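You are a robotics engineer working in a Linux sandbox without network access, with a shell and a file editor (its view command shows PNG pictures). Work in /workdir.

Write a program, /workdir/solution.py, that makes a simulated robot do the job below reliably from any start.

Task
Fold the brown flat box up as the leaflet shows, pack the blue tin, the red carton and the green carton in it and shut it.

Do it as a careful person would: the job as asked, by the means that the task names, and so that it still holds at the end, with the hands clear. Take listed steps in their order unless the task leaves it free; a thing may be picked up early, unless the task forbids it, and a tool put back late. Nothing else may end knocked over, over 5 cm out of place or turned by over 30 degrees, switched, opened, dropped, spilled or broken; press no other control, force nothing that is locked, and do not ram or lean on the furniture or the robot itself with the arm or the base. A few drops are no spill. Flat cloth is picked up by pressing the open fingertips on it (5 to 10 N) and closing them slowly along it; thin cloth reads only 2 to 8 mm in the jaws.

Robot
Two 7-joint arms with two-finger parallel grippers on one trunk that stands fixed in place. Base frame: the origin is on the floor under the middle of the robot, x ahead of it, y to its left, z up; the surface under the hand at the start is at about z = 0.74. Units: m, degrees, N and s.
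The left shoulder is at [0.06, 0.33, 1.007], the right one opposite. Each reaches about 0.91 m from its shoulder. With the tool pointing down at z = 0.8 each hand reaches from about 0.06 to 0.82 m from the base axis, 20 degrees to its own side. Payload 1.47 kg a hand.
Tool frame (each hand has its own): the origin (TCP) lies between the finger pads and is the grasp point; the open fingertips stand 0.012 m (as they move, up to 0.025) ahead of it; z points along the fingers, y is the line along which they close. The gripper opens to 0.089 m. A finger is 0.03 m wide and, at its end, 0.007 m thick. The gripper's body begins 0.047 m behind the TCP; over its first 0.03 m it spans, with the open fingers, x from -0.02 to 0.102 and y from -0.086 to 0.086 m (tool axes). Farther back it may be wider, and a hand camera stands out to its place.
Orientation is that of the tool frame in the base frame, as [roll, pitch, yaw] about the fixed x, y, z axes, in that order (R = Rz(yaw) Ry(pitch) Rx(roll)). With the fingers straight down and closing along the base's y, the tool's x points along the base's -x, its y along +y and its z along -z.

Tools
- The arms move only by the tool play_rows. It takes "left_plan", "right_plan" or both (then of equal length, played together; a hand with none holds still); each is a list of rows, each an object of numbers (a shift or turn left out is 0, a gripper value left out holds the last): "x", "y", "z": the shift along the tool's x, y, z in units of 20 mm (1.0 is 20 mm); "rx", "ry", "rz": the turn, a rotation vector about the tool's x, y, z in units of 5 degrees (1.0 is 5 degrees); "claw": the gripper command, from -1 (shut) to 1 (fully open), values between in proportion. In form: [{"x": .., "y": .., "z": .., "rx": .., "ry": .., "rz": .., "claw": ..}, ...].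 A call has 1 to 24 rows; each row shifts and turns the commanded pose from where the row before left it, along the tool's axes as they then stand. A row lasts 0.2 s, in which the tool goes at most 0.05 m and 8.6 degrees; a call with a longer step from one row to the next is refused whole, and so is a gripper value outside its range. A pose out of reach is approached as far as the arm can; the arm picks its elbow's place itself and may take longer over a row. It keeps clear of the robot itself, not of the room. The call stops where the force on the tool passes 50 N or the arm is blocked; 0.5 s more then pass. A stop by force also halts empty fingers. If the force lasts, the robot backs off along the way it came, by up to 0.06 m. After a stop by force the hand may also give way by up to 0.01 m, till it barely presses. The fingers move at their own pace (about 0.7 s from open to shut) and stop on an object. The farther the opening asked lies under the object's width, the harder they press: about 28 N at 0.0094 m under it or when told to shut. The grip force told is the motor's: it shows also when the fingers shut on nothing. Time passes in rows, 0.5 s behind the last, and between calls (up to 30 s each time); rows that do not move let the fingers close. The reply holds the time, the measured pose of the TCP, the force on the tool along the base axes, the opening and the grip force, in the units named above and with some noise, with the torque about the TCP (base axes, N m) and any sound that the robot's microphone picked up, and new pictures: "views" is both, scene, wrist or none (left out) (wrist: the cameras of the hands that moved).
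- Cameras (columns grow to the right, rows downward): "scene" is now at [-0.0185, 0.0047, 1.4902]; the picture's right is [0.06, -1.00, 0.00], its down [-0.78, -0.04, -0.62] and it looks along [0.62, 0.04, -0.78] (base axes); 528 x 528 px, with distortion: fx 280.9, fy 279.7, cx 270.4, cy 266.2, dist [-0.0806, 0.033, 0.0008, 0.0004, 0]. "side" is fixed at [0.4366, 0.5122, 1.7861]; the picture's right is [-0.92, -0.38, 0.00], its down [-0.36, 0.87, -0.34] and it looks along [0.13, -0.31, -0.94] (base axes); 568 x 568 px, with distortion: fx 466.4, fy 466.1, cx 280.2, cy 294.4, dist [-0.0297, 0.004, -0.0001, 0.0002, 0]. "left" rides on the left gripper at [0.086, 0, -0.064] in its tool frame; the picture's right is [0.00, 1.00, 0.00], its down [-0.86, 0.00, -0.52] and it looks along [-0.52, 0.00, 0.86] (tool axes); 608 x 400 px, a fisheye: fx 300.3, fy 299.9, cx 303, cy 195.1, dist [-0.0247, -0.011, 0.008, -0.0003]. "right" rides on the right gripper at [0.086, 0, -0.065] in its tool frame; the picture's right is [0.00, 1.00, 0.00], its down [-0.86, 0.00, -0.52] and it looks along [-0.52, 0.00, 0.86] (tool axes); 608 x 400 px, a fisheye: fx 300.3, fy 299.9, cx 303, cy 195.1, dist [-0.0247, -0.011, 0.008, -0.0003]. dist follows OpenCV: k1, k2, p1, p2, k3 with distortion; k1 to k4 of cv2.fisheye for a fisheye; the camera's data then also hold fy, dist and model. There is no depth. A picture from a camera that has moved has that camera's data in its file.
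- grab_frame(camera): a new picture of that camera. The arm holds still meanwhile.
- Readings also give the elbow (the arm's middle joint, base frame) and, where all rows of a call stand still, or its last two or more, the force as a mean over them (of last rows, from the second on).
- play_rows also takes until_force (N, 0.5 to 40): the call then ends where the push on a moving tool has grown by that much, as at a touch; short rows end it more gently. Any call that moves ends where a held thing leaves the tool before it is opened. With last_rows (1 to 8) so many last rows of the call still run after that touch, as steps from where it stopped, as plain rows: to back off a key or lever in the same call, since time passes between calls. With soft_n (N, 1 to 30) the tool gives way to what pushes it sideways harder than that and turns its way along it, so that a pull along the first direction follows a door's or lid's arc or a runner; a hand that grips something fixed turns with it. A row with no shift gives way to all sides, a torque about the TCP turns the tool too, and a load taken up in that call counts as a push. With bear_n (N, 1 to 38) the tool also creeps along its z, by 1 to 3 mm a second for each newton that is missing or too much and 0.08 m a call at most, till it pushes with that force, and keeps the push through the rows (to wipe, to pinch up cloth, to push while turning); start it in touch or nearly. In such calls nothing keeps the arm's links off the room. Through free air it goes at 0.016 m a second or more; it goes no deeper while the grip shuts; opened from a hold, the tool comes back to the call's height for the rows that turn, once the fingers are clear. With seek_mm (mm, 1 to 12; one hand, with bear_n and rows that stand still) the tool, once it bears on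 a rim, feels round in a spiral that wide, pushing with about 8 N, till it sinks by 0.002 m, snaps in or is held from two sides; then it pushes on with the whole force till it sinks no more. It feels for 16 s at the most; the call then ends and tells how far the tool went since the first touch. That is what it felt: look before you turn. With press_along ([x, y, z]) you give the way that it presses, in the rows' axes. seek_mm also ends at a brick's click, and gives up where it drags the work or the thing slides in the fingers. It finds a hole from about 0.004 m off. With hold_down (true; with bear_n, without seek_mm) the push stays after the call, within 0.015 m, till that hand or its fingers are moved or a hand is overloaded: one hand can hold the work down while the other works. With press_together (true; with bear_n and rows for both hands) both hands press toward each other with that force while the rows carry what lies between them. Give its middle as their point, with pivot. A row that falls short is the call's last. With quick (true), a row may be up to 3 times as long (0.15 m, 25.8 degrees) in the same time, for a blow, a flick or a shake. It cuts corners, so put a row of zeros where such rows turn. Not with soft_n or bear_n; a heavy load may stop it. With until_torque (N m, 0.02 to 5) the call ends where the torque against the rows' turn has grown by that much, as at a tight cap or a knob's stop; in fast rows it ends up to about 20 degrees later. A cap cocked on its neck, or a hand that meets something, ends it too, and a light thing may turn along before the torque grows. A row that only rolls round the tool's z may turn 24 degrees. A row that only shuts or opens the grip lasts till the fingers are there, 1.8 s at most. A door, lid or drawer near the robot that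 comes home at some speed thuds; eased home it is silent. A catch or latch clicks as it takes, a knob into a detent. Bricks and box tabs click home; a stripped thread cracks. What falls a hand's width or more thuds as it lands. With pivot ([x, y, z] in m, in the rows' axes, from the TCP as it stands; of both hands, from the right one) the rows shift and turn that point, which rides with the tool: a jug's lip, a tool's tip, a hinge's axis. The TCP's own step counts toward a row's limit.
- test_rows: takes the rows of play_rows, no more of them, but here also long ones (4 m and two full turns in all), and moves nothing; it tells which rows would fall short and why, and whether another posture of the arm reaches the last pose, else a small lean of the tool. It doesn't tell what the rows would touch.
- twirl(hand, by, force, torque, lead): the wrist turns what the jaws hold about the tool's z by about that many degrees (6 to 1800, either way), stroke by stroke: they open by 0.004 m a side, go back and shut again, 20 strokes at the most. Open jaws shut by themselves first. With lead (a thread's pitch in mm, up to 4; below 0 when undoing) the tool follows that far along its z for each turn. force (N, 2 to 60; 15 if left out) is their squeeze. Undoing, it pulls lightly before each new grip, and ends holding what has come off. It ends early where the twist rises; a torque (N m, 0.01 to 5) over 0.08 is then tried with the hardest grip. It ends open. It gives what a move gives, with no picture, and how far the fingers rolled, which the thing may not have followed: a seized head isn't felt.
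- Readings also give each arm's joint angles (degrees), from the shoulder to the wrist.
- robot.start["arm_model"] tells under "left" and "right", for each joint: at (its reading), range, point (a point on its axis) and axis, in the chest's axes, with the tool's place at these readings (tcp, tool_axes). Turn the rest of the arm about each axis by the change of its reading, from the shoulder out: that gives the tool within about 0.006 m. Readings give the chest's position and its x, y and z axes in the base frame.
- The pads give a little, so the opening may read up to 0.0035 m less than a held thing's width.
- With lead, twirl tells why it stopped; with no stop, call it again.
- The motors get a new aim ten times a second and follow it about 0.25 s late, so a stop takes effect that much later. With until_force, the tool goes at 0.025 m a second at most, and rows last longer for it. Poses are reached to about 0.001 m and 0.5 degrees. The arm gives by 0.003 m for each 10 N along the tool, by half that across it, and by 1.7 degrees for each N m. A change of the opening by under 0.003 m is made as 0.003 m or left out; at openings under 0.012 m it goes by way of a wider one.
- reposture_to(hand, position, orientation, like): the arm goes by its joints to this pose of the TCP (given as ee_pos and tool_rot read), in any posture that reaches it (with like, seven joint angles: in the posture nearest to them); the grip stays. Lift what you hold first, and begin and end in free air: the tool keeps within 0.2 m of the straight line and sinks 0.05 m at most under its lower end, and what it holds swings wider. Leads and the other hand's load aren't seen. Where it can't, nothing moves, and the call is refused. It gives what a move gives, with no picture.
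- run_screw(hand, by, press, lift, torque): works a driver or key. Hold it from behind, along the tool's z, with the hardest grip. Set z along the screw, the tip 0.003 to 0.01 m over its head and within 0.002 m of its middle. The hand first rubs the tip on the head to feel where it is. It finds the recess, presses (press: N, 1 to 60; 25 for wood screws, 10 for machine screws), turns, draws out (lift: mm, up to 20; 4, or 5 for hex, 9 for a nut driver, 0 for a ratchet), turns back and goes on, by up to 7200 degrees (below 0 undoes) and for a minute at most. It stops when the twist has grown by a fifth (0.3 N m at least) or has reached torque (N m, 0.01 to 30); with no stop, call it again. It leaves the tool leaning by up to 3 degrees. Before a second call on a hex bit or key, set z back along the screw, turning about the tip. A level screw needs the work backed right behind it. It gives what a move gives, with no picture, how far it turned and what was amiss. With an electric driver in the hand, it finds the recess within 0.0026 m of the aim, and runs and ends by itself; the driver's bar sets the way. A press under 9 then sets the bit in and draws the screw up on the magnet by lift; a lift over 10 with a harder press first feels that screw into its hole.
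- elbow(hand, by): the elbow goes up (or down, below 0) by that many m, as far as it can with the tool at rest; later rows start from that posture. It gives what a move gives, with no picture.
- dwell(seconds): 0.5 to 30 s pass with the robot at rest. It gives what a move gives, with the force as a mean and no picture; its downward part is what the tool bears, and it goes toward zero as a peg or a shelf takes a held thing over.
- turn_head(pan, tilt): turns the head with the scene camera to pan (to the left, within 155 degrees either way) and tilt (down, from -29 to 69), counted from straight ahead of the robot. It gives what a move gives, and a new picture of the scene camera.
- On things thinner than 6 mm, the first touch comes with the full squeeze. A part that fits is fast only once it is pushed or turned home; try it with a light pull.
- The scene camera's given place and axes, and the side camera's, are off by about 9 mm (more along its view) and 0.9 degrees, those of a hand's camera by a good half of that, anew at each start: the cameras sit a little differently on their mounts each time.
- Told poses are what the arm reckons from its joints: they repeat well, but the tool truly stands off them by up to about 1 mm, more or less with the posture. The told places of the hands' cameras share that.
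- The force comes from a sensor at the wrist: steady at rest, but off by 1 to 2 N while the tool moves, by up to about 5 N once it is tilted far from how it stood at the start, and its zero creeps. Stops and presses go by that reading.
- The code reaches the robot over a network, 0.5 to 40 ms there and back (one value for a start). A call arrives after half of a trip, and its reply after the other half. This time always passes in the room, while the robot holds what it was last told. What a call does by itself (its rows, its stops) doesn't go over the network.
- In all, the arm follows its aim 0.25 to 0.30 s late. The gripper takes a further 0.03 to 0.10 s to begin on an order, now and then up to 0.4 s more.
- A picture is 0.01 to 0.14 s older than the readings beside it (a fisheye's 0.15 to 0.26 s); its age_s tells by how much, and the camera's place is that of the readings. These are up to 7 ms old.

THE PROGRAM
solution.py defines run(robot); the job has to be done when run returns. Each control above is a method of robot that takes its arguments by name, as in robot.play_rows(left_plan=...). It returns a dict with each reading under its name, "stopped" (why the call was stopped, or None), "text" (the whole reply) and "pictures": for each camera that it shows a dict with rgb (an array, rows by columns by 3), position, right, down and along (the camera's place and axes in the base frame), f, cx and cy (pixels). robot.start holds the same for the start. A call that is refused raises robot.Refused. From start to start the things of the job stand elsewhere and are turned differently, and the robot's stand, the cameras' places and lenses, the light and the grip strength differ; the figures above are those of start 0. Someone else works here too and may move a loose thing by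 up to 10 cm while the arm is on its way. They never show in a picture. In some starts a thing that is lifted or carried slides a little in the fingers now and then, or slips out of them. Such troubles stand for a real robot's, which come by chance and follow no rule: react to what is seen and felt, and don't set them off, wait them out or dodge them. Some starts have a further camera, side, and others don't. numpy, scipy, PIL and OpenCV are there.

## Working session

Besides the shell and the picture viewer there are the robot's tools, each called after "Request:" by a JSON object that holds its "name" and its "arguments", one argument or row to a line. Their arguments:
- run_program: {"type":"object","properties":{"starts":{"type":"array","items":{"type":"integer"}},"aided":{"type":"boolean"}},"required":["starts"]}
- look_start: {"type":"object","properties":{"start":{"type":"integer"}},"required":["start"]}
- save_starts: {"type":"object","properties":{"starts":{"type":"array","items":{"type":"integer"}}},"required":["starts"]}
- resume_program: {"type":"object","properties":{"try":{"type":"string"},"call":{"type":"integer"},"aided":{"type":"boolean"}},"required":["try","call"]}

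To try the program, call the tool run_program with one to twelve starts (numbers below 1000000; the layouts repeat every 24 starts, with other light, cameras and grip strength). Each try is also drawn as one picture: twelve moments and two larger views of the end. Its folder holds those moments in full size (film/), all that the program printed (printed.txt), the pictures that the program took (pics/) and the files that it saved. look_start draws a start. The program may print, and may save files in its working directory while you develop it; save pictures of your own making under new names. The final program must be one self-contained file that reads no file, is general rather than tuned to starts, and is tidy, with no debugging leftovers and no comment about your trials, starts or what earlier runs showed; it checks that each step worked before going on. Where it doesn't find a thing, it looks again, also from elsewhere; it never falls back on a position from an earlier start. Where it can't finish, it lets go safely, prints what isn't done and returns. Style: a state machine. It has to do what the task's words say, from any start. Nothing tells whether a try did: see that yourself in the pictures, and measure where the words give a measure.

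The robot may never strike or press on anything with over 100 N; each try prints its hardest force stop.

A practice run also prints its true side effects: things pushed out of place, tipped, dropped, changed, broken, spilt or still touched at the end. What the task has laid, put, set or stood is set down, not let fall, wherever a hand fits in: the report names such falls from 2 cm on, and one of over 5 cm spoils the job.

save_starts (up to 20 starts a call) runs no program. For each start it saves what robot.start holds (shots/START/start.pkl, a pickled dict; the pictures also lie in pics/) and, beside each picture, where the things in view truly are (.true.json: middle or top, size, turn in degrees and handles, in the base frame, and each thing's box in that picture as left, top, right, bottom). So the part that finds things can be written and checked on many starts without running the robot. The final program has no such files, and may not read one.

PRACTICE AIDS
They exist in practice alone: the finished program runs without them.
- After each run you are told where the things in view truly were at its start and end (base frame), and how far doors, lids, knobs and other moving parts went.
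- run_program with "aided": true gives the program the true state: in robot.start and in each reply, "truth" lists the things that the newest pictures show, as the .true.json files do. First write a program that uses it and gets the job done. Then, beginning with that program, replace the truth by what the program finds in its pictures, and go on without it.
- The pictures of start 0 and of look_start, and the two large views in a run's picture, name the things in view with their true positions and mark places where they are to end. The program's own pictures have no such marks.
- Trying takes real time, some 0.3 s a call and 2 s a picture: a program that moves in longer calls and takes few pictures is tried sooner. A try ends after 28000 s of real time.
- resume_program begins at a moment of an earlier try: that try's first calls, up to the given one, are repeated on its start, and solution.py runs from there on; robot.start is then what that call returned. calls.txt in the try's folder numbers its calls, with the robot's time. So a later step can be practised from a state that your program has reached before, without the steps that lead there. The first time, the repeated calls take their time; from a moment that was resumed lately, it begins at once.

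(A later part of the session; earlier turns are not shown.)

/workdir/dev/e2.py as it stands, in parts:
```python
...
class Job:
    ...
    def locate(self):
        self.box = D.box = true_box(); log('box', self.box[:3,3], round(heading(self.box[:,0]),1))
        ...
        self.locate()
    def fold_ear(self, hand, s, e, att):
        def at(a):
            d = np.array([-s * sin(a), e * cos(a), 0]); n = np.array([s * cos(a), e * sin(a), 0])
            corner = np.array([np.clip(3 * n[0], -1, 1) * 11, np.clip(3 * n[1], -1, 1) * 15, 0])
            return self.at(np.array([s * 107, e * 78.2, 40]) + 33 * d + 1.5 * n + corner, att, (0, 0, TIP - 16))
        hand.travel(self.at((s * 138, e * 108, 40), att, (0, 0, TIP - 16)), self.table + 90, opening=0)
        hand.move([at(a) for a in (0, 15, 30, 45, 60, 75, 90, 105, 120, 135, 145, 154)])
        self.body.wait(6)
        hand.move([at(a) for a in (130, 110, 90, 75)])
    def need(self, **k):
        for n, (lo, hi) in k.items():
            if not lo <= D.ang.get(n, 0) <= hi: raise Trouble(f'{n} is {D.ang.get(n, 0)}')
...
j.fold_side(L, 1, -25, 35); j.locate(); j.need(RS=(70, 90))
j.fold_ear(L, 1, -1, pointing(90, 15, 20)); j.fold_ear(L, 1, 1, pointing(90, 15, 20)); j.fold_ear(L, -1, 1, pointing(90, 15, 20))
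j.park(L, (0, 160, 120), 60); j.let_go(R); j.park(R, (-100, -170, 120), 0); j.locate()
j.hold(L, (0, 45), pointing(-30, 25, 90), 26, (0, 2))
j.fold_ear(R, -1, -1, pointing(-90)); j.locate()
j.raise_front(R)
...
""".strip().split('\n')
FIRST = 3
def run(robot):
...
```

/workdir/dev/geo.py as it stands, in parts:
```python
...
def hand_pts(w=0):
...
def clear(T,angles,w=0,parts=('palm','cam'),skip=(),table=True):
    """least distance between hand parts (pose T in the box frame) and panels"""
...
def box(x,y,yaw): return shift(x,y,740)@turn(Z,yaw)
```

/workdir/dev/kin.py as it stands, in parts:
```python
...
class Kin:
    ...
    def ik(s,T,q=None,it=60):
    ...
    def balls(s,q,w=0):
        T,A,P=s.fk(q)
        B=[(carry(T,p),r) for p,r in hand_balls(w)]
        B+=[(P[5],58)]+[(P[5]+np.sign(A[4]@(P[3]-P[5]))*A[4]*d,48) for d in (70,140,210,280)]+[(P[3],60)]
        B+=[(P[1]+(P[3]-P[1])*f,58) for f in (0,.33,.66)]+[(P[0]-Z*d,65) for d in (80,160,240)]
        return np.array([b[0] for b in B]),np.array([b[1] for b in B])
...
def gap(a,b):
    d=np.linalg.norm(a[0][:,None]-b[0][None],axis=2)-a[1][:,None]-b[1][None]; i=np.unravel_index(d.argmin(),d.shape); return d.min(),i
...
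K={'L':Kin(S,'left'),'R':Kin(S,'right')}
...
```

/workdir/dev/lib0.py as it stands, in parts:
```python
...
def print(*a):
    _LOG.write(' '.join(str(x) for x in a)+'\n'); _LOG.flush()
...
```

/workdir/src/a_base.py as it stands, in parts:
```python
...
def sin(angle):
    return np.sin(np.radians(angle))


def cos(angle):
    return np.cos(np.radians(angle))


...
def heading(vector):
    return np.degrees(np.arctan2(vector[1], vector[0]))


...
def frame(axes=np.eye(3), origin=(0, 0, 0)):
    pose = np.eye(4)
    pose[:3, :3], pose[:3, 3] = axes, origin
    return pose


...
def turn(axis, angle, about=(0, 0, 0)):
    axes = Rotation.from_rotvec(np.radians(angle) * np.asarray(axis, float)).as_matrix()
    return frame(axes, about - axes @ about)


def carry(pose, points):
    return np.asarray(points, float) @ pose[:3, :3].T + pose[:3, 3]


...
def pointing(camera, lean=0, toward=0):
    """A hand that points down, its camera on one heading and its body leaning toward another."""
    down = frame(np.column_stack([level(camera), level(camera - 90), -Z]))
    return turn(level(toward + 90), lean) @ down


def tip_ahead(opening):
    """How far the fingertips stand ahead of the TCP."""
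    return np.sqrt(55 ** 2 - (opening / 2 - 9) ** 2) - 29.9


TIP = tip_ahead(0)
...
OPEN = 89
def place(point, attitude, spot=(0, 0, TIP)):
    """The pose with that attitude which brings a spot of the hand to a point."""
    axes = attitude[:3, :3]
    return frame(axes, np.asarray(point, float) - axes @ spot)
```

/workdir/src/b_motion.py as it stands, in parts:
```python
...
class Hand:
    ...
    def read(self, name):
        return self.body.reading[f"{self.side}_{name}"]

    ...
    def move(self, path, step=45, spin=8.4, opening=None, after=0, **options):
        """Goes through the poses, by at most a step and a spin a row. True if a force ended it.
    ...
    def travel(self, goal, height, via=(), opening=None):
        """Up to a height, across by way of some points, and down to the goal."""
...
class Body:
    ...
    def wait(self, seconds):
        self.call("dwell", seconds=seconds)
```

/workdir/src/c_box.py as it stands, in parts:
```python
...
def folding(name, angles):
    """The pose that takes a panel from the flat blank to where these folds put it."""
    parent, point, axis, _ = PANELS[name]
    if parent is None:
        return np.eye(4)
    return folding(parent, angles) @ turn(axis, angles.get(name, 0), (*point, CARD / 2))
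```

```bash
cd /workdir && cat > dev/pairs9.py <<'E'
from geo import *
import itertools
def ear(s,e,a,cam,lx,ly):
    d = np.array([-s * sin(a), e * cos(a), 0]); n = np.array([s * cos(a), e * sin(a), 0])
    v=np.array([s*np.interp(a,(0,150),lx),ly,0]); att=pointing(cam,np.linalg.norm(v),heading(v))
    m=att[:3,:3].T@n
    spot=(-15*np.clip(3*m[0],-1,1),-9*np.clip(3*m[1],-1,1),TIP)
    return place(np.array([s * 104, e * 78.2, 14]) + 36 * d + 1.5 * n, att, spot)
BOXES=[box(370,200,0),box(380,200,-10),box(440,200,5),box(520,200,0),box(520,200,20)]
A={'near side':79,'far side':79}
for H in (place((-25,-25,7),pointing(-85,20,230)),place((-20,-25,7),pointing(-85,25,235)),place((-15,-30,7),pointing(-100,28,240))):
 print('holder',clear(H,A))
 for e,cam,lx,ly in ((-1,90,(14,14),5),(-1,90,(14,3),5),(-1,90,(14,3),12),(1,90,(14,3),12)):
  nm='far front ear' if e<0 else 'far back ear'
  print(e,cam,lx,ly,min(clear(ear(1,e,a,cam,lx,ly),{**A,nm:a}) for a in range(0,151,15)),end=' ')
  for B in BOXES:
    q=None;ew=0;g=1e9;Q=[]
    qh,_=K['R'].ik(B@H); b=K['R'].balls(qh)
    for a in (0,60,100,125,150):
        T=ear(1,e,a,cam,lx,ly); q,er=K['L'].ik(B@T,q); ew=max(ew,er); g=min(g,gap(b,K['L'].balls(q))[0]); Q.append(np.degrees(q))
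    print('err',round(ew),'gap',round(g),end='; ')
  print()
print('near front by R')
A={'near side':79,'far side':79,'far front ear':85,'far back ear':85,'near back ear':85}
for H in (place((0,45,7),pointing(-30,25,90)),place((0,35,7),pointing(90,25,90)),place((0,30,7),pointing(0,25,90)),place((0,20,7),pointing(90,30,90))):
 print('holder',clear(H,A))
 for e,cam,lx,ly in ((-1,-90,(14,3),-12),(-1,0,(10,3),-12)):
  print(e,cam,lx,ly,min(clear(ear(-1,e,a,cam,lx,ly),{**A,'near front ear':a}) for a in range(0,151,15)),end=' ')
  for B in BOXES:
    q=None;ew=0;g=1e9;Q=[]
    qh,_=K['L'].ik(B@H); b=K['L'].balls(qh)
    for a in (0,60,100,125,150):
        T=ear(-1,e,a,cam,lx,ly); q,er=K['R'].ik(B@T,q); ew=max(ew,er); g=min(g,gap(b,K['R'].balls(q))[0]); Q.append(np.degrees(q))
    q,er=K['R'].ik(B@place((0,-78,10),pointing(0)))
    print('err',round(ew),'gap',round(g),'pinch',round(gap(b,K['R'].balls(q,42))[0]),end='; ')
  print()
E
cd dev && time python3 pairs9.py
```

```text
holder (22, 'palm', 'near side')
-1 90 (14, 14) 5 (2, 'palm', 'far front ear') err 0 gap 35; err 0 gap 35; err 0 gap 35; err 0 gap 34; err 0 gap 35; 
-1 90 (14, 3) 5 (3, 'palm', 'far front ear') err 0 gap 17; err 0 gap 11; err 0 gap 16; err 0 gap 12; err 0 gap 19; 
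-1 90 (14, 3) 12 (3, 'palm', 'far front ear') err 0 gap 17; err 0 gap 17; err 0 gap 17; err 0 gap 17; err 0 gap 17; 
1 90 (14, 3) 12 (6, 'palm', 'far back ear') err 0 gap 100; err 0 gap 100; err 0 gap 100; err 0 gap 100; err 0 gap 100; 
holder (23, 'palm', 'near side')
-1 90 (14, 14) 5 (2, 'palm', 'far front ear') err 0 gap 31; err 0 gap 31; err 0 gap 31; err 0 gap 31; err 0 gap 31; 
-1 90 (14, 3) 5 (3, 'palm', 'far front ear') err 0 gap 15; err 0 gap 15; err 0 gap 15; err 0 gap 15; err 0 gap 15; 
-1 90 (14, 3) 12 (3, 'palm', 'far front ear') err 0 gap 15; err 0 gap 15; err 0 gap 15; err 0 gap 15; err 0 gap 15; 
1 90 (14, 3) 12 (6, 'palm', 'far back ear') err 0 gap 103; err 0 gap 103; err 0 gap 103; err 0 gap 103; err 0 gap 103; 
holder (24, 'cam', 'inner wall')
-1 90 (14, 14) 5 (2, 'palm', 'far front ear') err 0 gap 26; err 0 gap 26; err 0 gap 26; err 0 gap 26; err 0 gap 26; 
-1 90 (14, 3) 5 (3, 'palm', 'far front ear') err 0 gap 11; err 0 gap 11; err 0 gap 11; err 0 gap 11; err 0 gap 11; 
-1 90 (14, 3) 12 (3, 'palm', 'far front ear') err 0 gap 13; err 0 gap 13; err 0 gap 13; err 0 gap 13; err 0 gap 13; 
1 90 (14, 3) 12 (6, 'palm', 'far back ear') err 0 gap 109; err 0 gap 109; err 0 gap 109; err 0 gap 109; err 0 gap 109; 
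near front by R
holder (23, 'palm', 'far back ear')
-1 -90 (14, 3) -12 (6, 'palm', 'near front ear') err 0 gap 102 pinch 59; err 0 gap 102 pinch 59; err 0 gap 102 pinch 59; err 0 gap 102 pinch 59; err 0 gap 102 pinch 59; 
-1 0 (10, 3) -12 (4, 'palm', 'near front ear') err 0 gap 80 pinch 59; err 0 gap 80 pinch 59; err 0 gap 80 pinch 59; err 0 gap 80 pinch 59; err 0 gap 80 pinch 59; 
holder (16, 'palm', 'near back ear')
-1 -90 (14, 3) -12 (6, 'palm', 'near front ear') err 0 gap 100 pinch 60; err 0 gap 100 pinch 60; err 0 gap 100 pinch 60; err 0 gap 100 pinch 60; err 0 gap 100 pinch 60; 
-1 0 (10, 3) -12 (4, 'palm', 'near front ear') err 0 gap 85 pinch 60; err 0 gap 85 pinch 60; err 0 gap 85 pinch 60; err 0 gap 85 pinch 60; err 0 gap 85 pinch 60; 
holder (15, 'cam', 'far back ear')
-1 -90 (14, 3) -12 (6, 'palm', 'near front ear') err 0 gap 89 pinch 42; err 0 gap 89 pinch 42; err 0 gap 89 pinch 42; err 0 gap 89 pinch 42; err 0 gap 89 pinch 42; 
-1 0 (10, 3) -12 (4, 'palm', 'near front ear') err 0 gap 72 pinch 42; err 0 gap 72 pinch 42; err 0 gap 72 pinch 42; err 0 gap 72 pinch 42; err 0 gap 72 pinch 42; 
holder (16, 'palm', 'far back ear')
-1 -90 (14, 3) -12 (6, 'palm', 'near front ear') err 0 gap 90 pinch 49; err 0 gap 90 pinch 49; err 0 gap 90 pinch 49; err 0 gap 90 pinch 49; err 0 gap 90 pinch 49; 
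-1 0 (10, 3) -12 (4, 'palm', 'near front ear') err 0 gap 77 pinch 49; err 0 gap 77 pinch 49; err 0 gap 77 pinch 49; err 0 gap 77 pinch 49; err 0 gap 77 pinch 49; 
real	0m4.627s
user	0m4.607s
sys	0m0.103s
```

```bash
cd /workdir && python3 - <<'E'
s=open('dev/e2.py').read()
a=s.index("    def fold_ear("); b=s.index("    def need(")
s=s[:a]+'''    def fold_ear(self, hand, s, e, camera, lean):
        att = turn(Y, 5 * s) @ pointing(camera, lean, 90 * e)
        def at(a, back=0):
            d = np.array([-s * sin(a), e * cos(a), 0]); n = np.array([s * cos(a), e * sin(a), 0])
            m = np.clip(3 * n @ att[:3, :3], -1, 1)
            return self.at(np.array([s * 104, e * 78.2, 20]) + 38 * d + (1.5 + back) * n, att, (-15 * m[0], -11 * m[1], TIP - 5))
        hand.travel(at(0, 24), self.table + 90, opening=0)
        hand.move([at(a) for a in (0, 15, 30, 45, 60, 75, 90, 105, 120, 135, 145)])
        self.body.wait(5)
        hand.move([at(a) for a in (130, 110, 90, 70)])
'''+s[b:]
s=s.replace("j.fold_ear(L, 1, -1, pointing(90, 15, 20)); j.fold_ear(L, 1, 1, pointing(90, 15, 20)); j.fold_ear(L, -1, 1, pointing(90, 15, 20))","j.fold_ear(L, 1, 1, 90, 15); j.fold_ear(L, -1, 1, 0, 33)")
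s=s.replace("j.fold_ear(R, -1, -1, pointing(-90)); j.locate()","j.fold_ear(R, 1, -1, -90, 15); j.fold_ear(R, -1, -1, -90, 15); j.locate()")
s=s.replace("FIRST = 3","FIRST = 5")
open('dev/e2.py','w').write(s)
E
./B e2; cat runs/016_start16/calls.txt | cut -c1-80 | sed -n '30,42p'
```

```text
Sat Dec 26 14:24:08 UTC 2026
30 66.4 s play_rows
31 67.9 s play_rows
32 70.7 s play_rows
33 73.2 s play_rows
34 77.2 s play_rows
35 79.5 s play_rows
36 86.0 s dwell
37 87.4 s play_rows
38 92.8 s play_rows
39 95.9 s play_rows
40 98.8 s play_rows
41 105.4 s dwell
42 106.9 s play_rows
```

```bash
cd /workdir && sed -i 's/^FIRST = 5/FIRST = 3/' dev/e2.py && ./B e2
```

```text
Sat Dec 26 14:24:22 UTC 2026
```

Request:
{"name": "resume_program", "arguments": {
  "try": "013_start16",
  "call": 21,
  "aided": true
}}

```text
start 16: the program ran to its end; ended at 248 s after 79 calls; force stops 0; side effects: parcel front is still touched; parcel roll is still touched; parcel inner is still touched; picture: runs/017_start16/film.png
truly, at the start (base frame, m): brown flat box middle [0.449, 0.211, 0.741], turned 0.0 degrees; blue tin middle [0.43, -0.228, 0.755], turned -11.0 degrees; brown flat box inside top [0.449, 0.213, 0.743], turned 0.0 degrees; red carton middle [0.449, -0.146, 0.756], turned -16.0 degrees; green carton middle [0.467, -0.07, 0.755], turned -16.0 degrees; goods board middle [0.448, -0.152, 0.743], turned -13.0 degrees; brown flat box left side middle [0.323, 0.211, 0.741], turned to 0.0 degrees (shut 90.0, open 0.0); brown flat box front wall middle [0.449, 0.105, 0.741], turned to -0.0 degrees (shut 90.0, open 0.0); brown flat box back wall middle [0.449, 0.317, 0.741], turned to -0.0 degrees (shut 90.0, open 0.0); brown flat box wall top middle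 [0.449, 0.078, 0.741], turned to -0.0 degrees (shut 90.0, open 0.0); brown flat box left front ear middle [0.323, 0.104, 0.741], turned to -0.0 degrees (shut 90.0, open 0.0); brown flat box left back ear middle [0.324, 0.316, 0.741], turned to 0.0 degrees (shut 90.0, open 0.0); brown flat box inner wall middle [0.449, 0.051, 0.741], turned to 0.0 degrees (shut 90.0, open 0.0); brown flat box right side middle [0.575, 0.211, 0.741], turned to 0.0 degrees (shut 90.0, open 0.0); brown flat box right front ear middle [0.574, 0.103, 0.741], turned to -0.0 degrees (shut 90.0, open 0.0); brown flat box right back ear middle [0.574, 0.316, 0.741], turned to 0.0 degrees (shut 90.0, open 0.0)
truly, at the end (base frame, m): brown flat box middle [0.439, 0.117, 0.742], turned 0.0 degrees; blue tin middle [0.43, -0.228, 0.755], turned -11.0 degrees; brown flat box inside top [0.438, 0.118, 0.743], turned 0.0 degrees; red carton middle [0.449, -0.146, 0.756], turned -16.0 degrees; green carton middle [0.467, -0.07, 0.755], turned -16.0 degrees; brown flat box front wall middle [0.439, 0.03, 0.765], turned to 79.4 degrees (shut 90.0, open 0.0); brown flat box wall top middle [0.439, 0.026, 0.792], turned to 5.9 degrees (shut 90.0, open 0.0); brown flat box inner wall middle [0.439, 0.049, 0.795], turned to 95.5 degrees (shut 90.0, open 0.0); brown flat box right front ear middle [0.516, 0.037, 0.77], turned to 87.1 degrees (shut 90.0, open 0.0); brown flat box left front ear middle [0.362, 0.036, 0.77], turned to 87.1 degrees (shut 90.0, open 0.0); brown flat box right side middle [0.544, 0.117, 0.765], turned to 79.9 degrees (shut 90.0, open 0.0); brown flat box left side middle [0.333, 0.116, 0.765], turned to 79.9 degrees (shut 90.0, open 0.0); brown flat box lid flap middle [0.437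, 0.419, 0.744], turned to 0.8 degrees (shut 90.0, open 0.0); brown flat box right back ear middle [0.518, 0.2, 0.77], turned to 80.5 degrees (shut 90.0, open 0.0); brown flat box left back ear middle [0.359, 0.198, 0.77], turned to 81.6 degrees (shut 90.0, open 0.0); brown flat box back wall middle [0.438, 0.222, 0.742], turned to -0.6 degrees (shut 90.0, open 0.0)
truly, parts that move: brown flat box left side turns from 90 (shut) to 0 (open) degrees: 0 at the start, 0 to 79.9 on the way, 79.9 at the end; brown flat box front wall turns from 90 (shut) to 0 (open) degrees: -0 at the start, -0 to 94 on the way, 79.4 at the end; brown flat box back wall turns from 90 (shut) to 0 (open) degrees: -0 at the start, -0.6 to 0.2 on the way, -0.6 at the end; brown flat box wall top turns from 90 (shut) to 0 (open) degrees: -0 at the start, -0.9 to 13.6 on the way, 5.9 at the end; brown flat box left front ear turns from 90 (shut) to 0 (open) degrees: -0 at the start, -1.3 to 139.5 on the way, 87.1 at the end; brown flat box left back ear turns from 90 (shut) to 0 (open) degrees: 0 at the start, -1.3 to 141.3 on the way, 81.6 at the end; brown flat box inner wall turns from 90 (shut) to 0 (open) degrees: 0 at the start, -0.5 to 95.5 on the way, 95.5 at the end; brown flat box right side turns from 90 (shut) to 0 (open) degrees: 0 at the start, 0 to 135.4 on the way, 79.9 at the end
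```

```bash
cd /workdir && ./L | sed -n '18,200p'
```

```text
14 fold_s/<module> t81 L[91.8 35.2 28.4] F[5. -0.3 2. ] r[-24. -23.1  7. ] F[-4.9 -2.7 30. ]   | RS=135 RFE=-1 RBE=-1 box[0.  1.3] 0.1
15 fold_s/<module> t88 l[91.4 35.3 28.2] F[4.6 -0.1 1.9] r[-24. -23.1  7. ] F[-4.8 -2.6 29.9]   | RFE=-2 RBE=-2 box[0.1 1.5] 0.1
16 fold_s/<module> t89 L[140.6 34.9 35.8] F[0. 0.2 0.2] r[-24. -23.1  7. ] F[-4.7 -2.5 29.9]   | RS=79 box[0.1 1.5] 0.1
box [440.  211.6 740. ] 4.2
== step 5 j.fold_ear(L, 1, 1, 90, 15); j.fold_ear(
17 travel/fold_ear t95 L[139.7 86.4 66.4] F[-0.1 0.1 -0.1] r[-23.9 -24.6  7. ] F[-3.7 -1.2 28.9]   | box[ 0.2 -0. ] -0.0
18 travel/fold_ear t98 L[140.3 113.9 15.1] F[0.1 -0.3 0. ] r[-23.9 -24.6  7. ] F[-3.7 -1. 28.9]   | box[ 0.4 -0. ] 0.1
19 fold_e/<module> t101 L[68.8 60.4 12.3] F[-0.6 0.4 0.1] r[-23.8 -24.6  7. ] F[-3.8 -0.9 29. ]   | RS=77 RBE=139 box[ 0.4 -0. ] 0.1
20 fold_e/<module> t106 l[69.4 60.3 12.6] F[-0.6 0.4 0.2] r[-23.7 -24.5  7. ] F[-3.5 -0.9 28.8]   | box[ 0.4 -0. ] 0.1
21 fold_e/<module> t108 L[78.7 105.  10.5] F[0. 0.3 0.2] r[-23.7 -24.5  7. ] F[-3.6 -1.2 29.1]   | RBE=81 box[ 0.4 -0. ] 0.1
22 travel/fold_ear t112 L[-143.6 112.6  15.6] F[0.2 0.5 0. ] r[-23.8 -24.5  7. ] F[-3.2 -0.4 27.9]   | box[ 0.6 -0. ] 0.1
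23 fold_e/<module> t114 L[-64.1 55.  10.8] F[0.8 0.4 0.1] r[-23.6 -24.5  7. ] F[-3.6 -0.8 28.5]   | LS=75 LBE=141 box[ 0.6 -0. ] 0.1
24 fold_e/<module> t120 l[-64.3 54.9 10.9] F[1. 0.3 0.3] r[-23.6 -24.5  7. ] F[-3.6 -1. 28.8]   | box[ 0.6 -0. ] 0.1
25 fold_e/<module> t121 L[-82.4 98.9  8.8] F[0.1 -0.2 0.2] r[-23.6 -24.5  7. ] F[-3.8 -1.1 29.2]   | LBE=82 box[ 0.6 -0. ] 0.1
== step 6 j.park(L, (0, 160, 120), 60); j.let_go(R
26 travel/park t124 L[0.4 160.1 119.1] F[0.1 -0.1 -0.6] r[-23.6 -24.8  6.9] F[-3.7 -0.8 29.4]   | box[ 0.6 -0. ] 0.1
27 let_go/<module> t126 R[-23.9 -25.7 27. ] F[-0.1 0.1 -0.3]   | box[ 0.4 -0.2] 0.1
28 travel/park t130 R[-100.1 -169.9 118.9] F[0.  0.2 -0.1]   | box[ 0.3 -0.3] 0.3
box [440.3 211.3 740. ] 4.6
== step 7 j.hold(L, (0, 45), pointing(-30, 25, 90)
29 travel/hold t133 L[-0.8 45.1 14.7] F[-0.2 -0.3 0. ]   | box[0.1 0.1] -0.2
30 hold/<module> t135 L[-0.9 45.4 7.8] F[0.2 0.5 1.2] TOUCH  | box[0.3 0. ] -0.2
31 hold/<module> t136 L[-1.1 45.4 6.2] F[-7.4 0.9 21.4]   | box[0.3 0. ] -0.2
32 hold/<module> t136 L[-1.1 45.4 6.2] F[-4.9 2.2 26.9]   | box[0.5 0. ] -0.3
33 hold/<module> t137 L[-1. 45.5 6.3] F[-0.2 1.7 22.1]   | box[0.5 0. ] -0.3
== step 8 j.fold_ear(R, 1, -1, -90, 15); j.fold_ea
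34 travel/fold_ear t141 l[-1.1 45.5 6.4] F[-0.1 1.8 21.9] R[140.8 -114.3  13.9] F[0.2 -0.  0. ]   | box[0.5 0. ] -0.3
35 fold_e/<module> t143 l[-1.1 45.4 6.4] F[0.2 1.7 21.7] R[68.8 -60.4 12.1] F[-0.4 -0.3 -0.2]   | RFE=140 box[0.5 0. ] -0.3
36 fold_e/<module> t149 l[-1.1 45.4 6.4] F[-0.1 1.6 21.8] r[69. -60.5 12.3] F[-0.4 -0.3 0. ]   | box[ 0.5 -0.2] -0.3
37 fold_e/<module> t150 l[-1. 45.3 6.3] F[0.2 1.7 21.6] R[79. -105.4  10.5] F[0.1 -0. -0.4]   | RFE=81 box[ 0.4 -0.4] -0.2
38 travel/fold_ear t153 l[-1. 45.3 6.3] F[0.2 1.1 21.7] R[-139.6 -114.5  14.2] F[0. 0. 0.]   | box[ 0.4 -0.4] -0.2
39 fold_e/<module> t156 l[-1. 45.3 6.3] F[0.2 1.6 21.5] R[-69.1 -61.6 12.4] F[0.9 -0.2 0. ]   | LS=77 LFE=139 box[ 0.4 -0.4] -0.2
40 fold_e/<module> t161 l[-1.1 45.3 6.3] F[0.  1.5 21.8] r[-69.5 -61.8 12.2] F[0.6 -0.3 0. ]   | box[ 0.4 -0.4] -0.2
41 fold_e/<module> t163 l[-1.1 45.3 6.3] F[0.1 1.5 21.7] R[-79.4 -106.   9.9] F[0.1 0.2 -0.1]   | LFE=81 box[ 0.4 -0.4] -0.2
box [440.8 211.  740. ] 4.4
== step 9 j.raise_front(R)
42 travel/raise_pa t165 l[-1.6 45.6 6.3] F[0.4 1.1 21.6] R[ 0.7 -204.2  7.3] F[0.3 -0.4 -0.3]   | box[0. 0.] 0.0
43 raise_/raise_fr t166 l[-1.7 45.6 6.4] F[0.2 1.5 21.5] R[ 0.3 -203.4  0.2] F[-2.3 -0.9 4.6]   | box[0. 0.] 0.0
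44 raise_/raise_fr t167 l[-1.7 45.6 6.4] F[0.1 1.7 21.6] R[ 0.7 -197.2  0.6] F[-1.8 -9.7 3.5]   | box[0. 0.] 0.0
45 raise_/raise_fr t170 l[-1.6 45.9 6.4] F[0.  1.8 21.7] R[ 1.1 -170.8  66.1] F[-1.5 -6.6 2.6]   | FW=29 WT=13 IW=12 box[0.  0.4] -0.2
46 raise_/raise_fr t172 l[-1.6 45.8 6.3] F[-0.2 1.6 21.9] R[ 0.7 -203.5  3.2] F[0.1 -0. -0.1]   | FW=7 WT=-1 IW=-0 box[0.  0.4] -0.2
47 raise_/raise_fr t176 l[-1.6 45.8 6.3] F[0.1 1.8 21.6] R[-0. -99.2 81.8] F[-0.3 -2.1 1.2]   | LS=76 RS=76 LFE=88 RFE=88 FW=84 WT=7 IW=6 box[0.2 0.4] -0.2
48 raise_/<module> t178 l[-1.7 45.8 6.3] F[-0.  2.1 21.8] R[-0.1 -189.7  90.3] F[0.  0.2 -0.3]   | LFE=81 RFE=81 FW=39 WT=1 IW=1 box[0.2 0.4] -0.2
== step 10 j.bend_front(R)
49 travel/bend_fro t182 l[-1.7 45.8 6.3] F[-0.3 1.8 21.8] R[ 0. -170.3  75.8] F[0.  0. -0.2] w50.0   | box[0.2 0.4] -0.2
50 bend_f/<module> t183 l[-1.6 45.8 6.4] F[0.  1.8 21.8] R[-0.3 -139.9  49.8] F[0.1 -0. -0.1] w50.0   | box[0.2 0.4] -0.2
51 grip/bend_fro t184 l[-1.6 45.8 6.4] F[0.1 1.8 21.7] R[-0.6 -138.5  48.7] F[-2.4 -0.4 0. ] w2.8   | box[0.2 0.4] -0.2
52 bend_f/<module> t186 l[-1.4 44.9 6.4] F[0.2 0.1 21.8] R[-1. -130.1  53. ] F[-3.8 -0.2 4.2] w3.2   | FW=34 WT=14 IW=31 box[-0.4 -0.6] -0.3
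53 bend_f/<module> t188 l[-1.4 44.9 6.4] F[0.2 0.1 21.5] R[-0.6 -120.9  43.9] F[-3.9 -2.6 5.1] w2.8   | FW=26 WT=12 IW=82 box[-0.  -0.6] -0.2
54 bend_f/<module> t194 l[-1.4 44.9 6.4] F[0.2 0.4 21.3] r[-0.3 -120.9  43.7] F[-3.1 -2.1 4.4] w2.8   | WT=10 IW=84 box[-0.  -0.6] -0.2
55 bend_f/<module> t195 l[-1.2 45.3 6.4] F[0.3 1.3 21.3] R[ 0.3 -125.4  53.2] F[0. -0.9 1.2] w2.8   | FW=35 WT=3 IW=54 box[ 0.4 -0.2] 0.1
56 grip/bend_fro t196 l[-1.2 45.3 6.4] F[0.4 0.9 21.5] R[-0.2 -125.4  51.9] F[0.1 0.1 -0.2] w30.1   | WT=1 IW=47 box[ 0.4 -0.2] 0.1
57 bend_f/<module> t197 l[-1.2 45.3 6.4] F[0.7 1.1 20.8] R[ 0.3 -123.5  97.9] F[0. 0.3 0.2] w30.1   | box[ 0.4 -0.2] 0.1
== step 11 j.roll_front(R)
58 travel/roll_fro t200 l[-1.2 45.3 6.4] F[0.4 0.8 21.3] R[-0.7 -164.  34.9] F[-0.2 -0.5 -0.2] w42.0   | box[ 0.4 -0.2] 0.1
59 roll_f/<module> t203 l[-1.2 45.3 6.4] F[0.5 1.1 21.3] R[0.3 -93.9 46.2] F[0.8 -2.5 1.2] w42.3   | LFE=91 RFE=90 FW=90 IW=49 box[ 0.4 -0.2] 0.1
60 roll_f/<module> t205 l[-1.3 45.3 6.4] F[0.2 1. 21.5] R[-0.5 -68.9 49. ] F[0.7 -2.7 1. ] w44.1   | LFE=92 RFE=92 WT=2 box[ 0.4 -0. ] 0.2
61 roll_f/<module> t206 l[-1.3 45.3 6.4] F[0.3 1.2 21.2] R[-0.3 -64.4 41.8] F[-0.3 -3.2 3.9] w44.8   | LFE=102 RFE=103 FW=93 WT=6 IW=64 box[ 0.4 -0. ] 0.2
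62 roll_f/<module> t208 l[-1.3 45.3 6.4] F[0.6 1.1 21. ] R[0.1 -64.6 32.1] F[-1.4 -5.5 5.8] w45.8   | LFE=106 RFE=106 WT=7 IW=69 box[ 0.4 -0. ] 0.2
63 roll_f/<module> t209 l[-1.2 45.4 6.4] F[0.6 1.3 20.9] R[2. -64.8 19.8] F[-4. -9.7 17. ] w49.7   | IW=71 box[ 0.4 -0. ] 0.2
64 roll_f/<module> t209 pic left   | box[ 0.4 -0. ] 0.2
65 let_go/roll_fro t210 L[-1.1 45.9 25.7] F[0.  0.1 -0.1] r[2.4 -62.3 17.9] F[0.1 -3.4 11.9] w48.6   | IW=73 box[1.3 3.5] -0.2
66 grip/roll_fro t216 R[2.3 -62.2 16.9] F[-0.6 -4.1 12.7] w41.3   | LFE=99 RFE=99 FW=89 WT=5 IW=82 box[0.9 9.2] -0.2
67 roll_f/<module> t216 pic left   | box[0.9 9.2] -0.2
== step 12 j.park(L, (0, 260, 120), 60); j.locate()
68 travel/park t220 L[0.3 259.6 119.5] F[-0.3 0.  0. ] r[2.3 -62.2 16.9] F[-0.7 -4. 12.6] w41.3   | LS=77 box[0.9 9.3] -0.2
box [441.  220.3 740. ] 4.2
69 <modul/run t222 R[-14. -180.6  15.8] F[0.7 2.9 9.8] w40.3   | LS=78 RS=78 LFE=87 RFE=87 FW=79 IW=90 box[ -10.1 -101.5] -3.9
box [438.4 118.4 740. ] 0.3
== step 13 j.raise_back(L)
70 travel/raise_pa t224 L[-1.1 344.2  6.1] F[-0. -0.3 -0.2] r[1.3 -80.1 15.4] F[1.2 3. 8.9] w40.9   | IW=92 box[-0. -0.] 0.0
71 raise_/raise_ba t225 L[-0.6 343.8  0.1] F[-2.5 -0.2 5.5] r[1.3 -80.4 15.3] F[0.6 2.5 9.4] w40.9   | box[-0. -0.] 0.0
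72 raise_/raise_ba t226 L[-0.4 335.7  0.2] F[-0.2 4.8 0.3] r[1.4 -81.4 14.9] F[0.  0.4 10.1] w40.3   | box[-0.1 -1.5] 0.2
73 raise_/raise_ba t229 L[0.1 290.6 136.8] F[-0.3 0.4 0. ] r[1.3 -82.6 14.8] F[-0.1 -0.7 10. ] w39.9   | LS=79 RS=79 IW=93 LID=1 box[-0. -2.] 0.0
74 raise_/raise_ba t231 L[-0.8 344.1  2.9] F[-0.4 0.2 0.1] r[1.3 -82.7 14.7] F[-0.9 -0.1 10.7] w39.5   | box[-0. -2.] 0.0
75 raise_/raise_ba t236 L[0.8 199.4 208.5] F[-0.4 0.2 -0.5] r[1.3 -82.8 14.6] F[-1.3 -1.4 11.4] w39.2   | IW=95 box[-0. -2.] -0.0
76 raise_/raise_ba t239 L[1.1 98.3 226.9] F[-0.1 0.2 0. ] r[1.4 -82.8 14.6] F[-0.6 -1.1 10.5] w38.8   | box[-0. -2.] -0.0
77 raise_/<module> t240 L[1.3 66. 221.7] F[-0.3 0.3 0. ] r[1.4 -82.9 14.6] F[-0.6 -1.3 10.7] w38.8   | box[-0. -2.] -0.0
78 raise_/<module> t244 l[1.2 66.2 221.8] F[-0.3 0.2 -0.2] r[1.6 -82.9 14.6] F[-0.8 -1.5 10.8] w38.8   | box[-0. -2.] -0.0
79 raise_/<module> t248 L[0.4 306.4 160.3] F[-0. -0.1 -0.1] r[1.6 -82.9 14.5] F[-1.3 -2. 11.3] w38.5   | IW=96 box[ 0.2 -1.8] -0.0
== step 14 j.fold_wing(L, -1)
TROUBLE KeyError('brown flat box lid') [15.2, -13.9, -28.1, 137.1, -8.0, 55.8, 82.5] [87.3, 37.0, -46.8, 113.6, 38.0, 45.2, 18.1]
{'LS': 79.1, 'LFE': 86.8, 'LBE': 82.1, 'RS': 79.1, 'RFE': 86.9, 'RBE': 81.0, 'FW': 79.4, 'WT': 5.2, 'IW': 95.5, 'LID': 1.2} 383
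```

```bash
cd /workdir && ls runs/017_start16/pics runs/017_start16/film && cat mont.py && python3 -c "
import cv2,glob,numpy as np
f=sorted(glob.glob('runs/017_start16/pics/*_left.png'))[-2:]
cv2.imwrite('v/a.png',np.vstack([cv2.resize(cv2.imread(x),None,fx=1.5,fy=1.5) for x in f]))"
```

```text
runs/017_start16/film:
00_47s.png
01_59s.png
02_72s.png
03_88s.png
04_101s.png
05_114s.png
06_137s.png
07_161s.png
08_182s.png
09_205s.png
10_229s.png
11_248s.png

runs/017_start16/pics:
113_left.json
113_left.png
117_left.json
117_left.png
import sys, cv2, numpy as np
def mont(ims, cols, scale=1.0):
    ims=[cv2.resize(i,None,fx=scale,fy=scale,interpolation=cv2.INTER_CUBIC if scale>1 else cv2.INTER_AREA) for i in ims]
    h=max(i.shape[0] for i in ims); w=max(i.shape[1] for i in ims)
    rows=(len(ims)+cols-1)//cols
    o=np.zeros((rows*h,cols*w,3),np.uint8)
    for k,i in enumerate(ims):
        o[k//cols*h:k//cols*h+i.shape[0],k%cols*w:k%cols*w+i.shape[1]]=i
    return o
if __name__=='__main__':
    out=sys.argv[1]; cols=int(sys.argv[2]); sc=float(sys.argv[3])
    ims=[]
    for f in sys.argv[4:]:
        i=cv2.imread(f); cv2.putText(i,f[-30:],(3,14),0,0.45,(0,255,255),1); ims.append(i)
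    cv2.imwrite(out,mont(ims,cols,sc))
```

View /workdir/v/a.png

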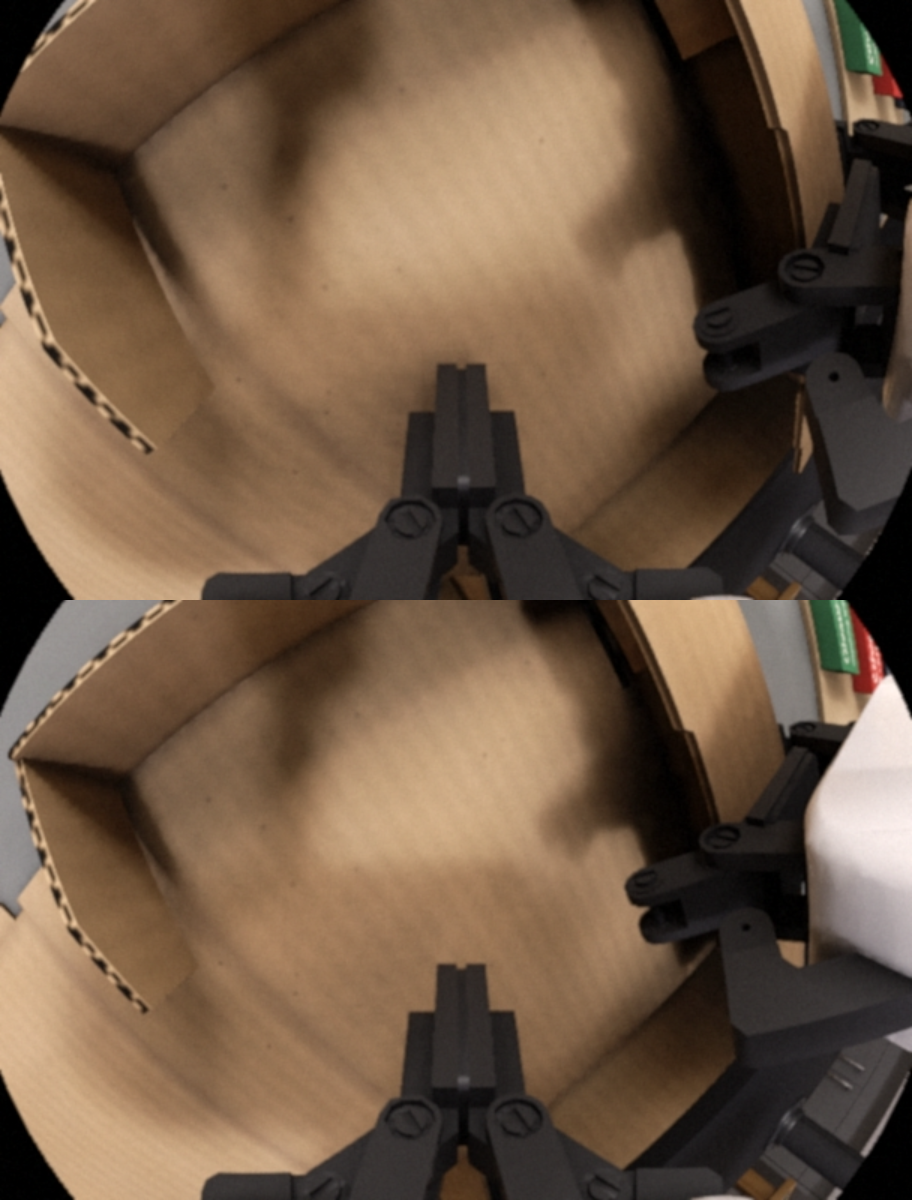

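View /workdir/runs/017_start16/film.png

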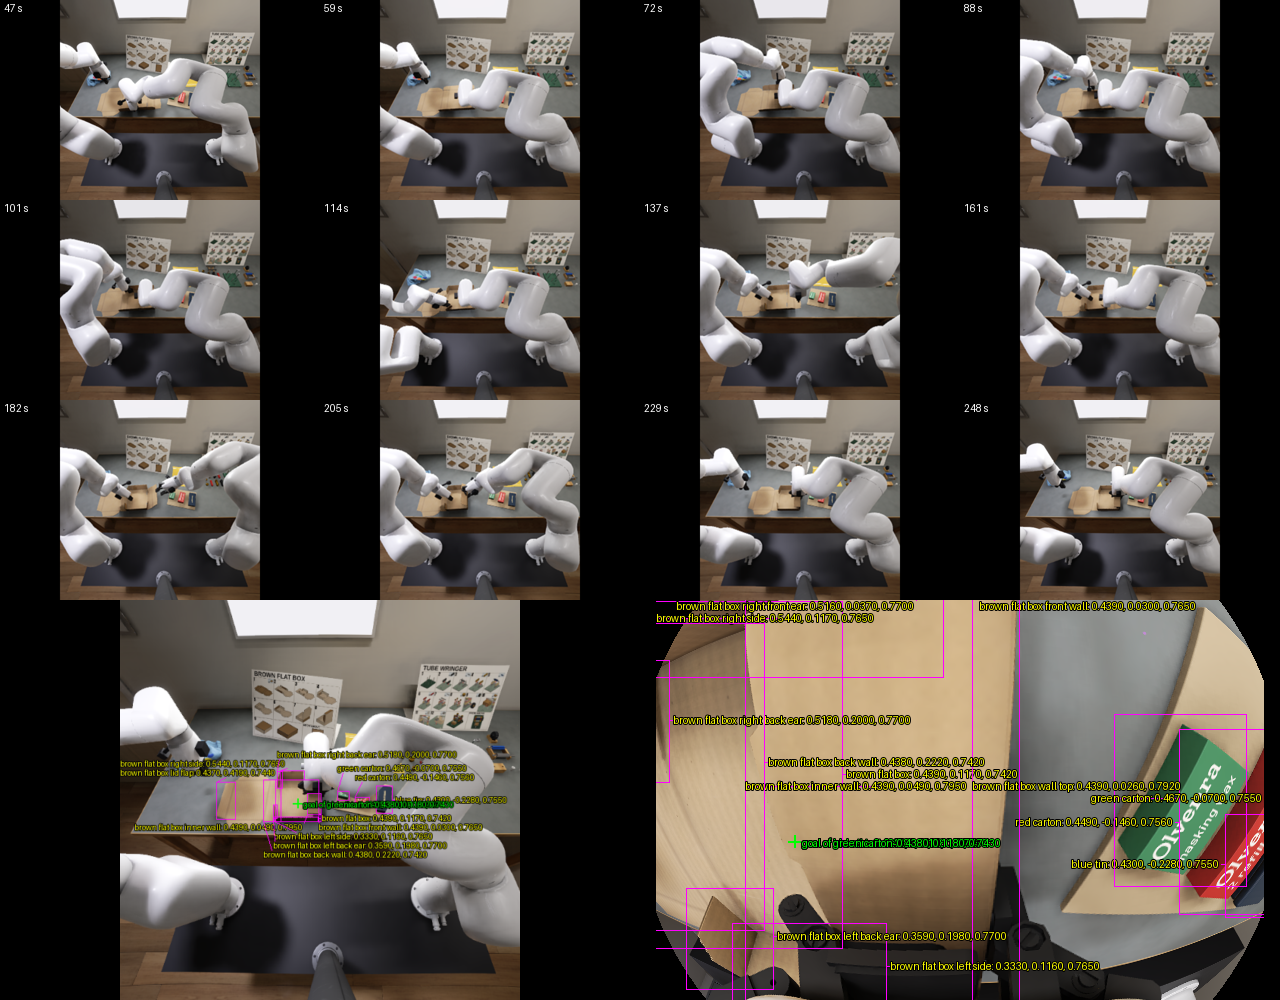

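```bash
cd /workdir
cat > dev/pairs10.py <<'E'
from geo import *
import itertools
def axes(x, z): return frame(np.column_stack([x, np.cross(z, x), z]))
def bend(f,b,x=0):
    iw=min(b*0.88,100); a={'front wall':f,'wall top':b-iw,'inner wall':iw}
    return folding('inner wall',a)@place((x,-156,1.5),axes(X,Y)),a
A={'near side':77,'far side':77,'far front ear':81,'far back ear':81,'near back ear':81,'near front ear':81}
BOXES=[box(370,200,0),box(380,200,-10),box(440,200,5),box(520,200,0),box(520,200,20)]
P=[bend(40,0),bend(25,50),bend(15,90),bend(8,110),bend(8,125)]
for T,a in P: print(clear(T,{**A,**a}))
W=[]
for B in BOXES:
    q=None;L=[];ew=0
    for T,a in P:
        q,e=K['R'].ik(B@T,q); ew=max(ew,e); L.append(K['R'].balls(q))
    W.append(L); print(round(ew),np.degrees(q))
res=[]
for y,lean,c in itertools.product((30,45),(25,32,38,45),(-60,-30,0,30,150,180,210)):
    H=place((0,y,3+(7 if c%180==0 else 13)*sin(lean)),pointing(c,lean,90)); cl=clear(H,A)
    gs=[];es=[]
    for B,L in zip(BOXES,W):
        q,e=K['L'].ik(B@H,it=30); b=K['L'].balls(q); gs.append(min(gap(b,l)[0] for l in L)); es.append(e)
    if max(es)<1 and cl[0]>5: res.append((round(min(gs)),y,lean,c,np.round(gs),cl))
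res.sort(key=lambda r:-r[0])
for r in res[:14]: print(r)
print('roll')
for B in BOXES:
    q=None
    for y,z,l,w in ((-135,25,57,80),(-84,25,57,80),(-84,12,53,60),(-84,10,0,10)):
        T=place((0,y,z),pointing(0,l,-90),(0,w/2,tip_ahead(w))); q,e=K['R'].ik(B@T,q); print(round(e),np.degrees(q),round(carry(T,hand_pts(w)['palm'])[:,2].min()),end=' | ')
    print()
E
cd dev && python3 pairs10.py
```

```text
(16, 'palm', 'inner wall')
(16, 'palm', 'inner wall')
(16, 'palm', 'inner wall')
(16, 'palm', 'inner wall')
(16, 'palm', 'inner wall')
0 [ 74.4  59.4 -20.5  63.3  -4.   96.7  58.4]
0 [ 71.8  62.5 -20.6  56.9   1.6 102.6  65. ]
0 [ 66.9  70.2 -21.7  43.9  -7.  101.1  48.6]
42 [ 56.3  85.4 -25.8  14.8  -1.3 113.8  45.2]
21 [ 58.5  85.5 -31.5  17.4  -4.7 101.3  28.6]
(26, 45, 45, -30, array([26., 26., 29., 58., 38.]), (22, 'palm', 'lid'))
(26, 45, 45, 30, array([26., 26., 29., 58., 38.]), (20, 'cam', 'lid'))
(26, 45, 45, 150, array([26., 26., 29., 58., 38.]), (20, 'cam', 'lid'))
(25, 45, 45, 0, array([25., 25., 28., 57., 37.]), (8, 'cam', 'far back ear'))
(13, 30, 45, 30, array([13., 13., 16., 44., 24.]), (16, 'cam', 'far back ear'))
(12, 30, 45, -30, array([12., 12., 16., 44., 24.]), (20, 'palm', 'far back ear'))
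(12, 30, 45, 150, array([12., 12., 15., 44., 24.]), (16, 'cam', 'near back ear'))
(8, 45, 45, -60, array([ 8.,  8.,  8., 39., 22.]), (16, 'palm', 'far back ear'))
(6, 45, 38, -30, array([ 7.,  6., 10., 36., 19.]), (25, 'palm', 'far back ear'))
(6, 45, 38, 30, array([ 7.,  6., 10., 36., 19.]), (25, 'palm', 'near back ear'))
(6, 45, 38, 150, array([ 7.,  6., 10., 36., 19.]), (25, 'palm', 'far back ear'))
(4, 45, 38, 0, array([ 5.,  4.,  9., 35., 17.]), (8, 'cam', 'far back ear'))
(0, 45, 38, -60, array([-0., -0., -0., 34., 13.]), (16, 'palm', 'far back ear'))
(-1, 30, 45, -60, array([-1., -1., -1., 33., 13.]), (7, 'palm', 'far back ear'))
roll
0 [ 54.1  18.  -14.  136.7 112.3  46.8 -59.2] 27 | 0 [ 58.9  22.5 -13.3 129.7 116.   43.7 -56.5] 27 | 0 [ 60.9  24.2 -14.6 129.  114.5  41.1 -54.8] 18 | 0 [ 85.   34.8 -32.2 109.   26.2  43.6  38. ] 55 | 
0 [ 65.8  15.6 -20.2 140.6 129.6  41.9 -63.1] 27 | 0 [ 67.5  21.3 -17.7 131.9 132.   38.6 -60.1] 27 | 0 [ 67.8  23.  -17.4 131.  130.2  35.7 -58.3] 18 | 0 [ 86.6  35.1 -33.6 109.2  27.4  43.8  47.7] 55 | 
0 [ 38.4  27.3  -6.9 121.6  95.   51.  -51.6] 27 | 0 [ 45.9  30.8  -8.9 116.2  98.9  48.7 -48.7] 27 | 0 [ 49.4  32.3 -12.2 115.8  97.6  47.  -47.1] 18 | 0 [ 75.3  42.5 -31.2  96.   27.5  49.3  27.5] 55 | 
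0 [ 31.9  33.5  -3.3 111.3  92.5  48.6 -46.5] 27 | 0 [ 40.1  37.4  -7.  105.2  96.   47.2 -43. ] 27 | 0 [ 44.   38.9 -11.2 104.8  94.7  46.3 -41. ] 18 | 0 [ 66.4  51.7 -31.2  79.7  29.1  56.7  28.8] 55 | 
0 [ 26.4  48.5  -4.2  85.4  69.5  67.5 -38.5] 27 | 0 [ 33.8  49.6  -7.6  84.   74.4  65.9 -36.9] 27 | 0 [ 37.2  50.8 -11.9  83.7  74.3  65.1 -36.5] 18 | 0 [ 62.1  56.2 -30.1  70.7  28.7  60.3   9.1] 55 | 
```

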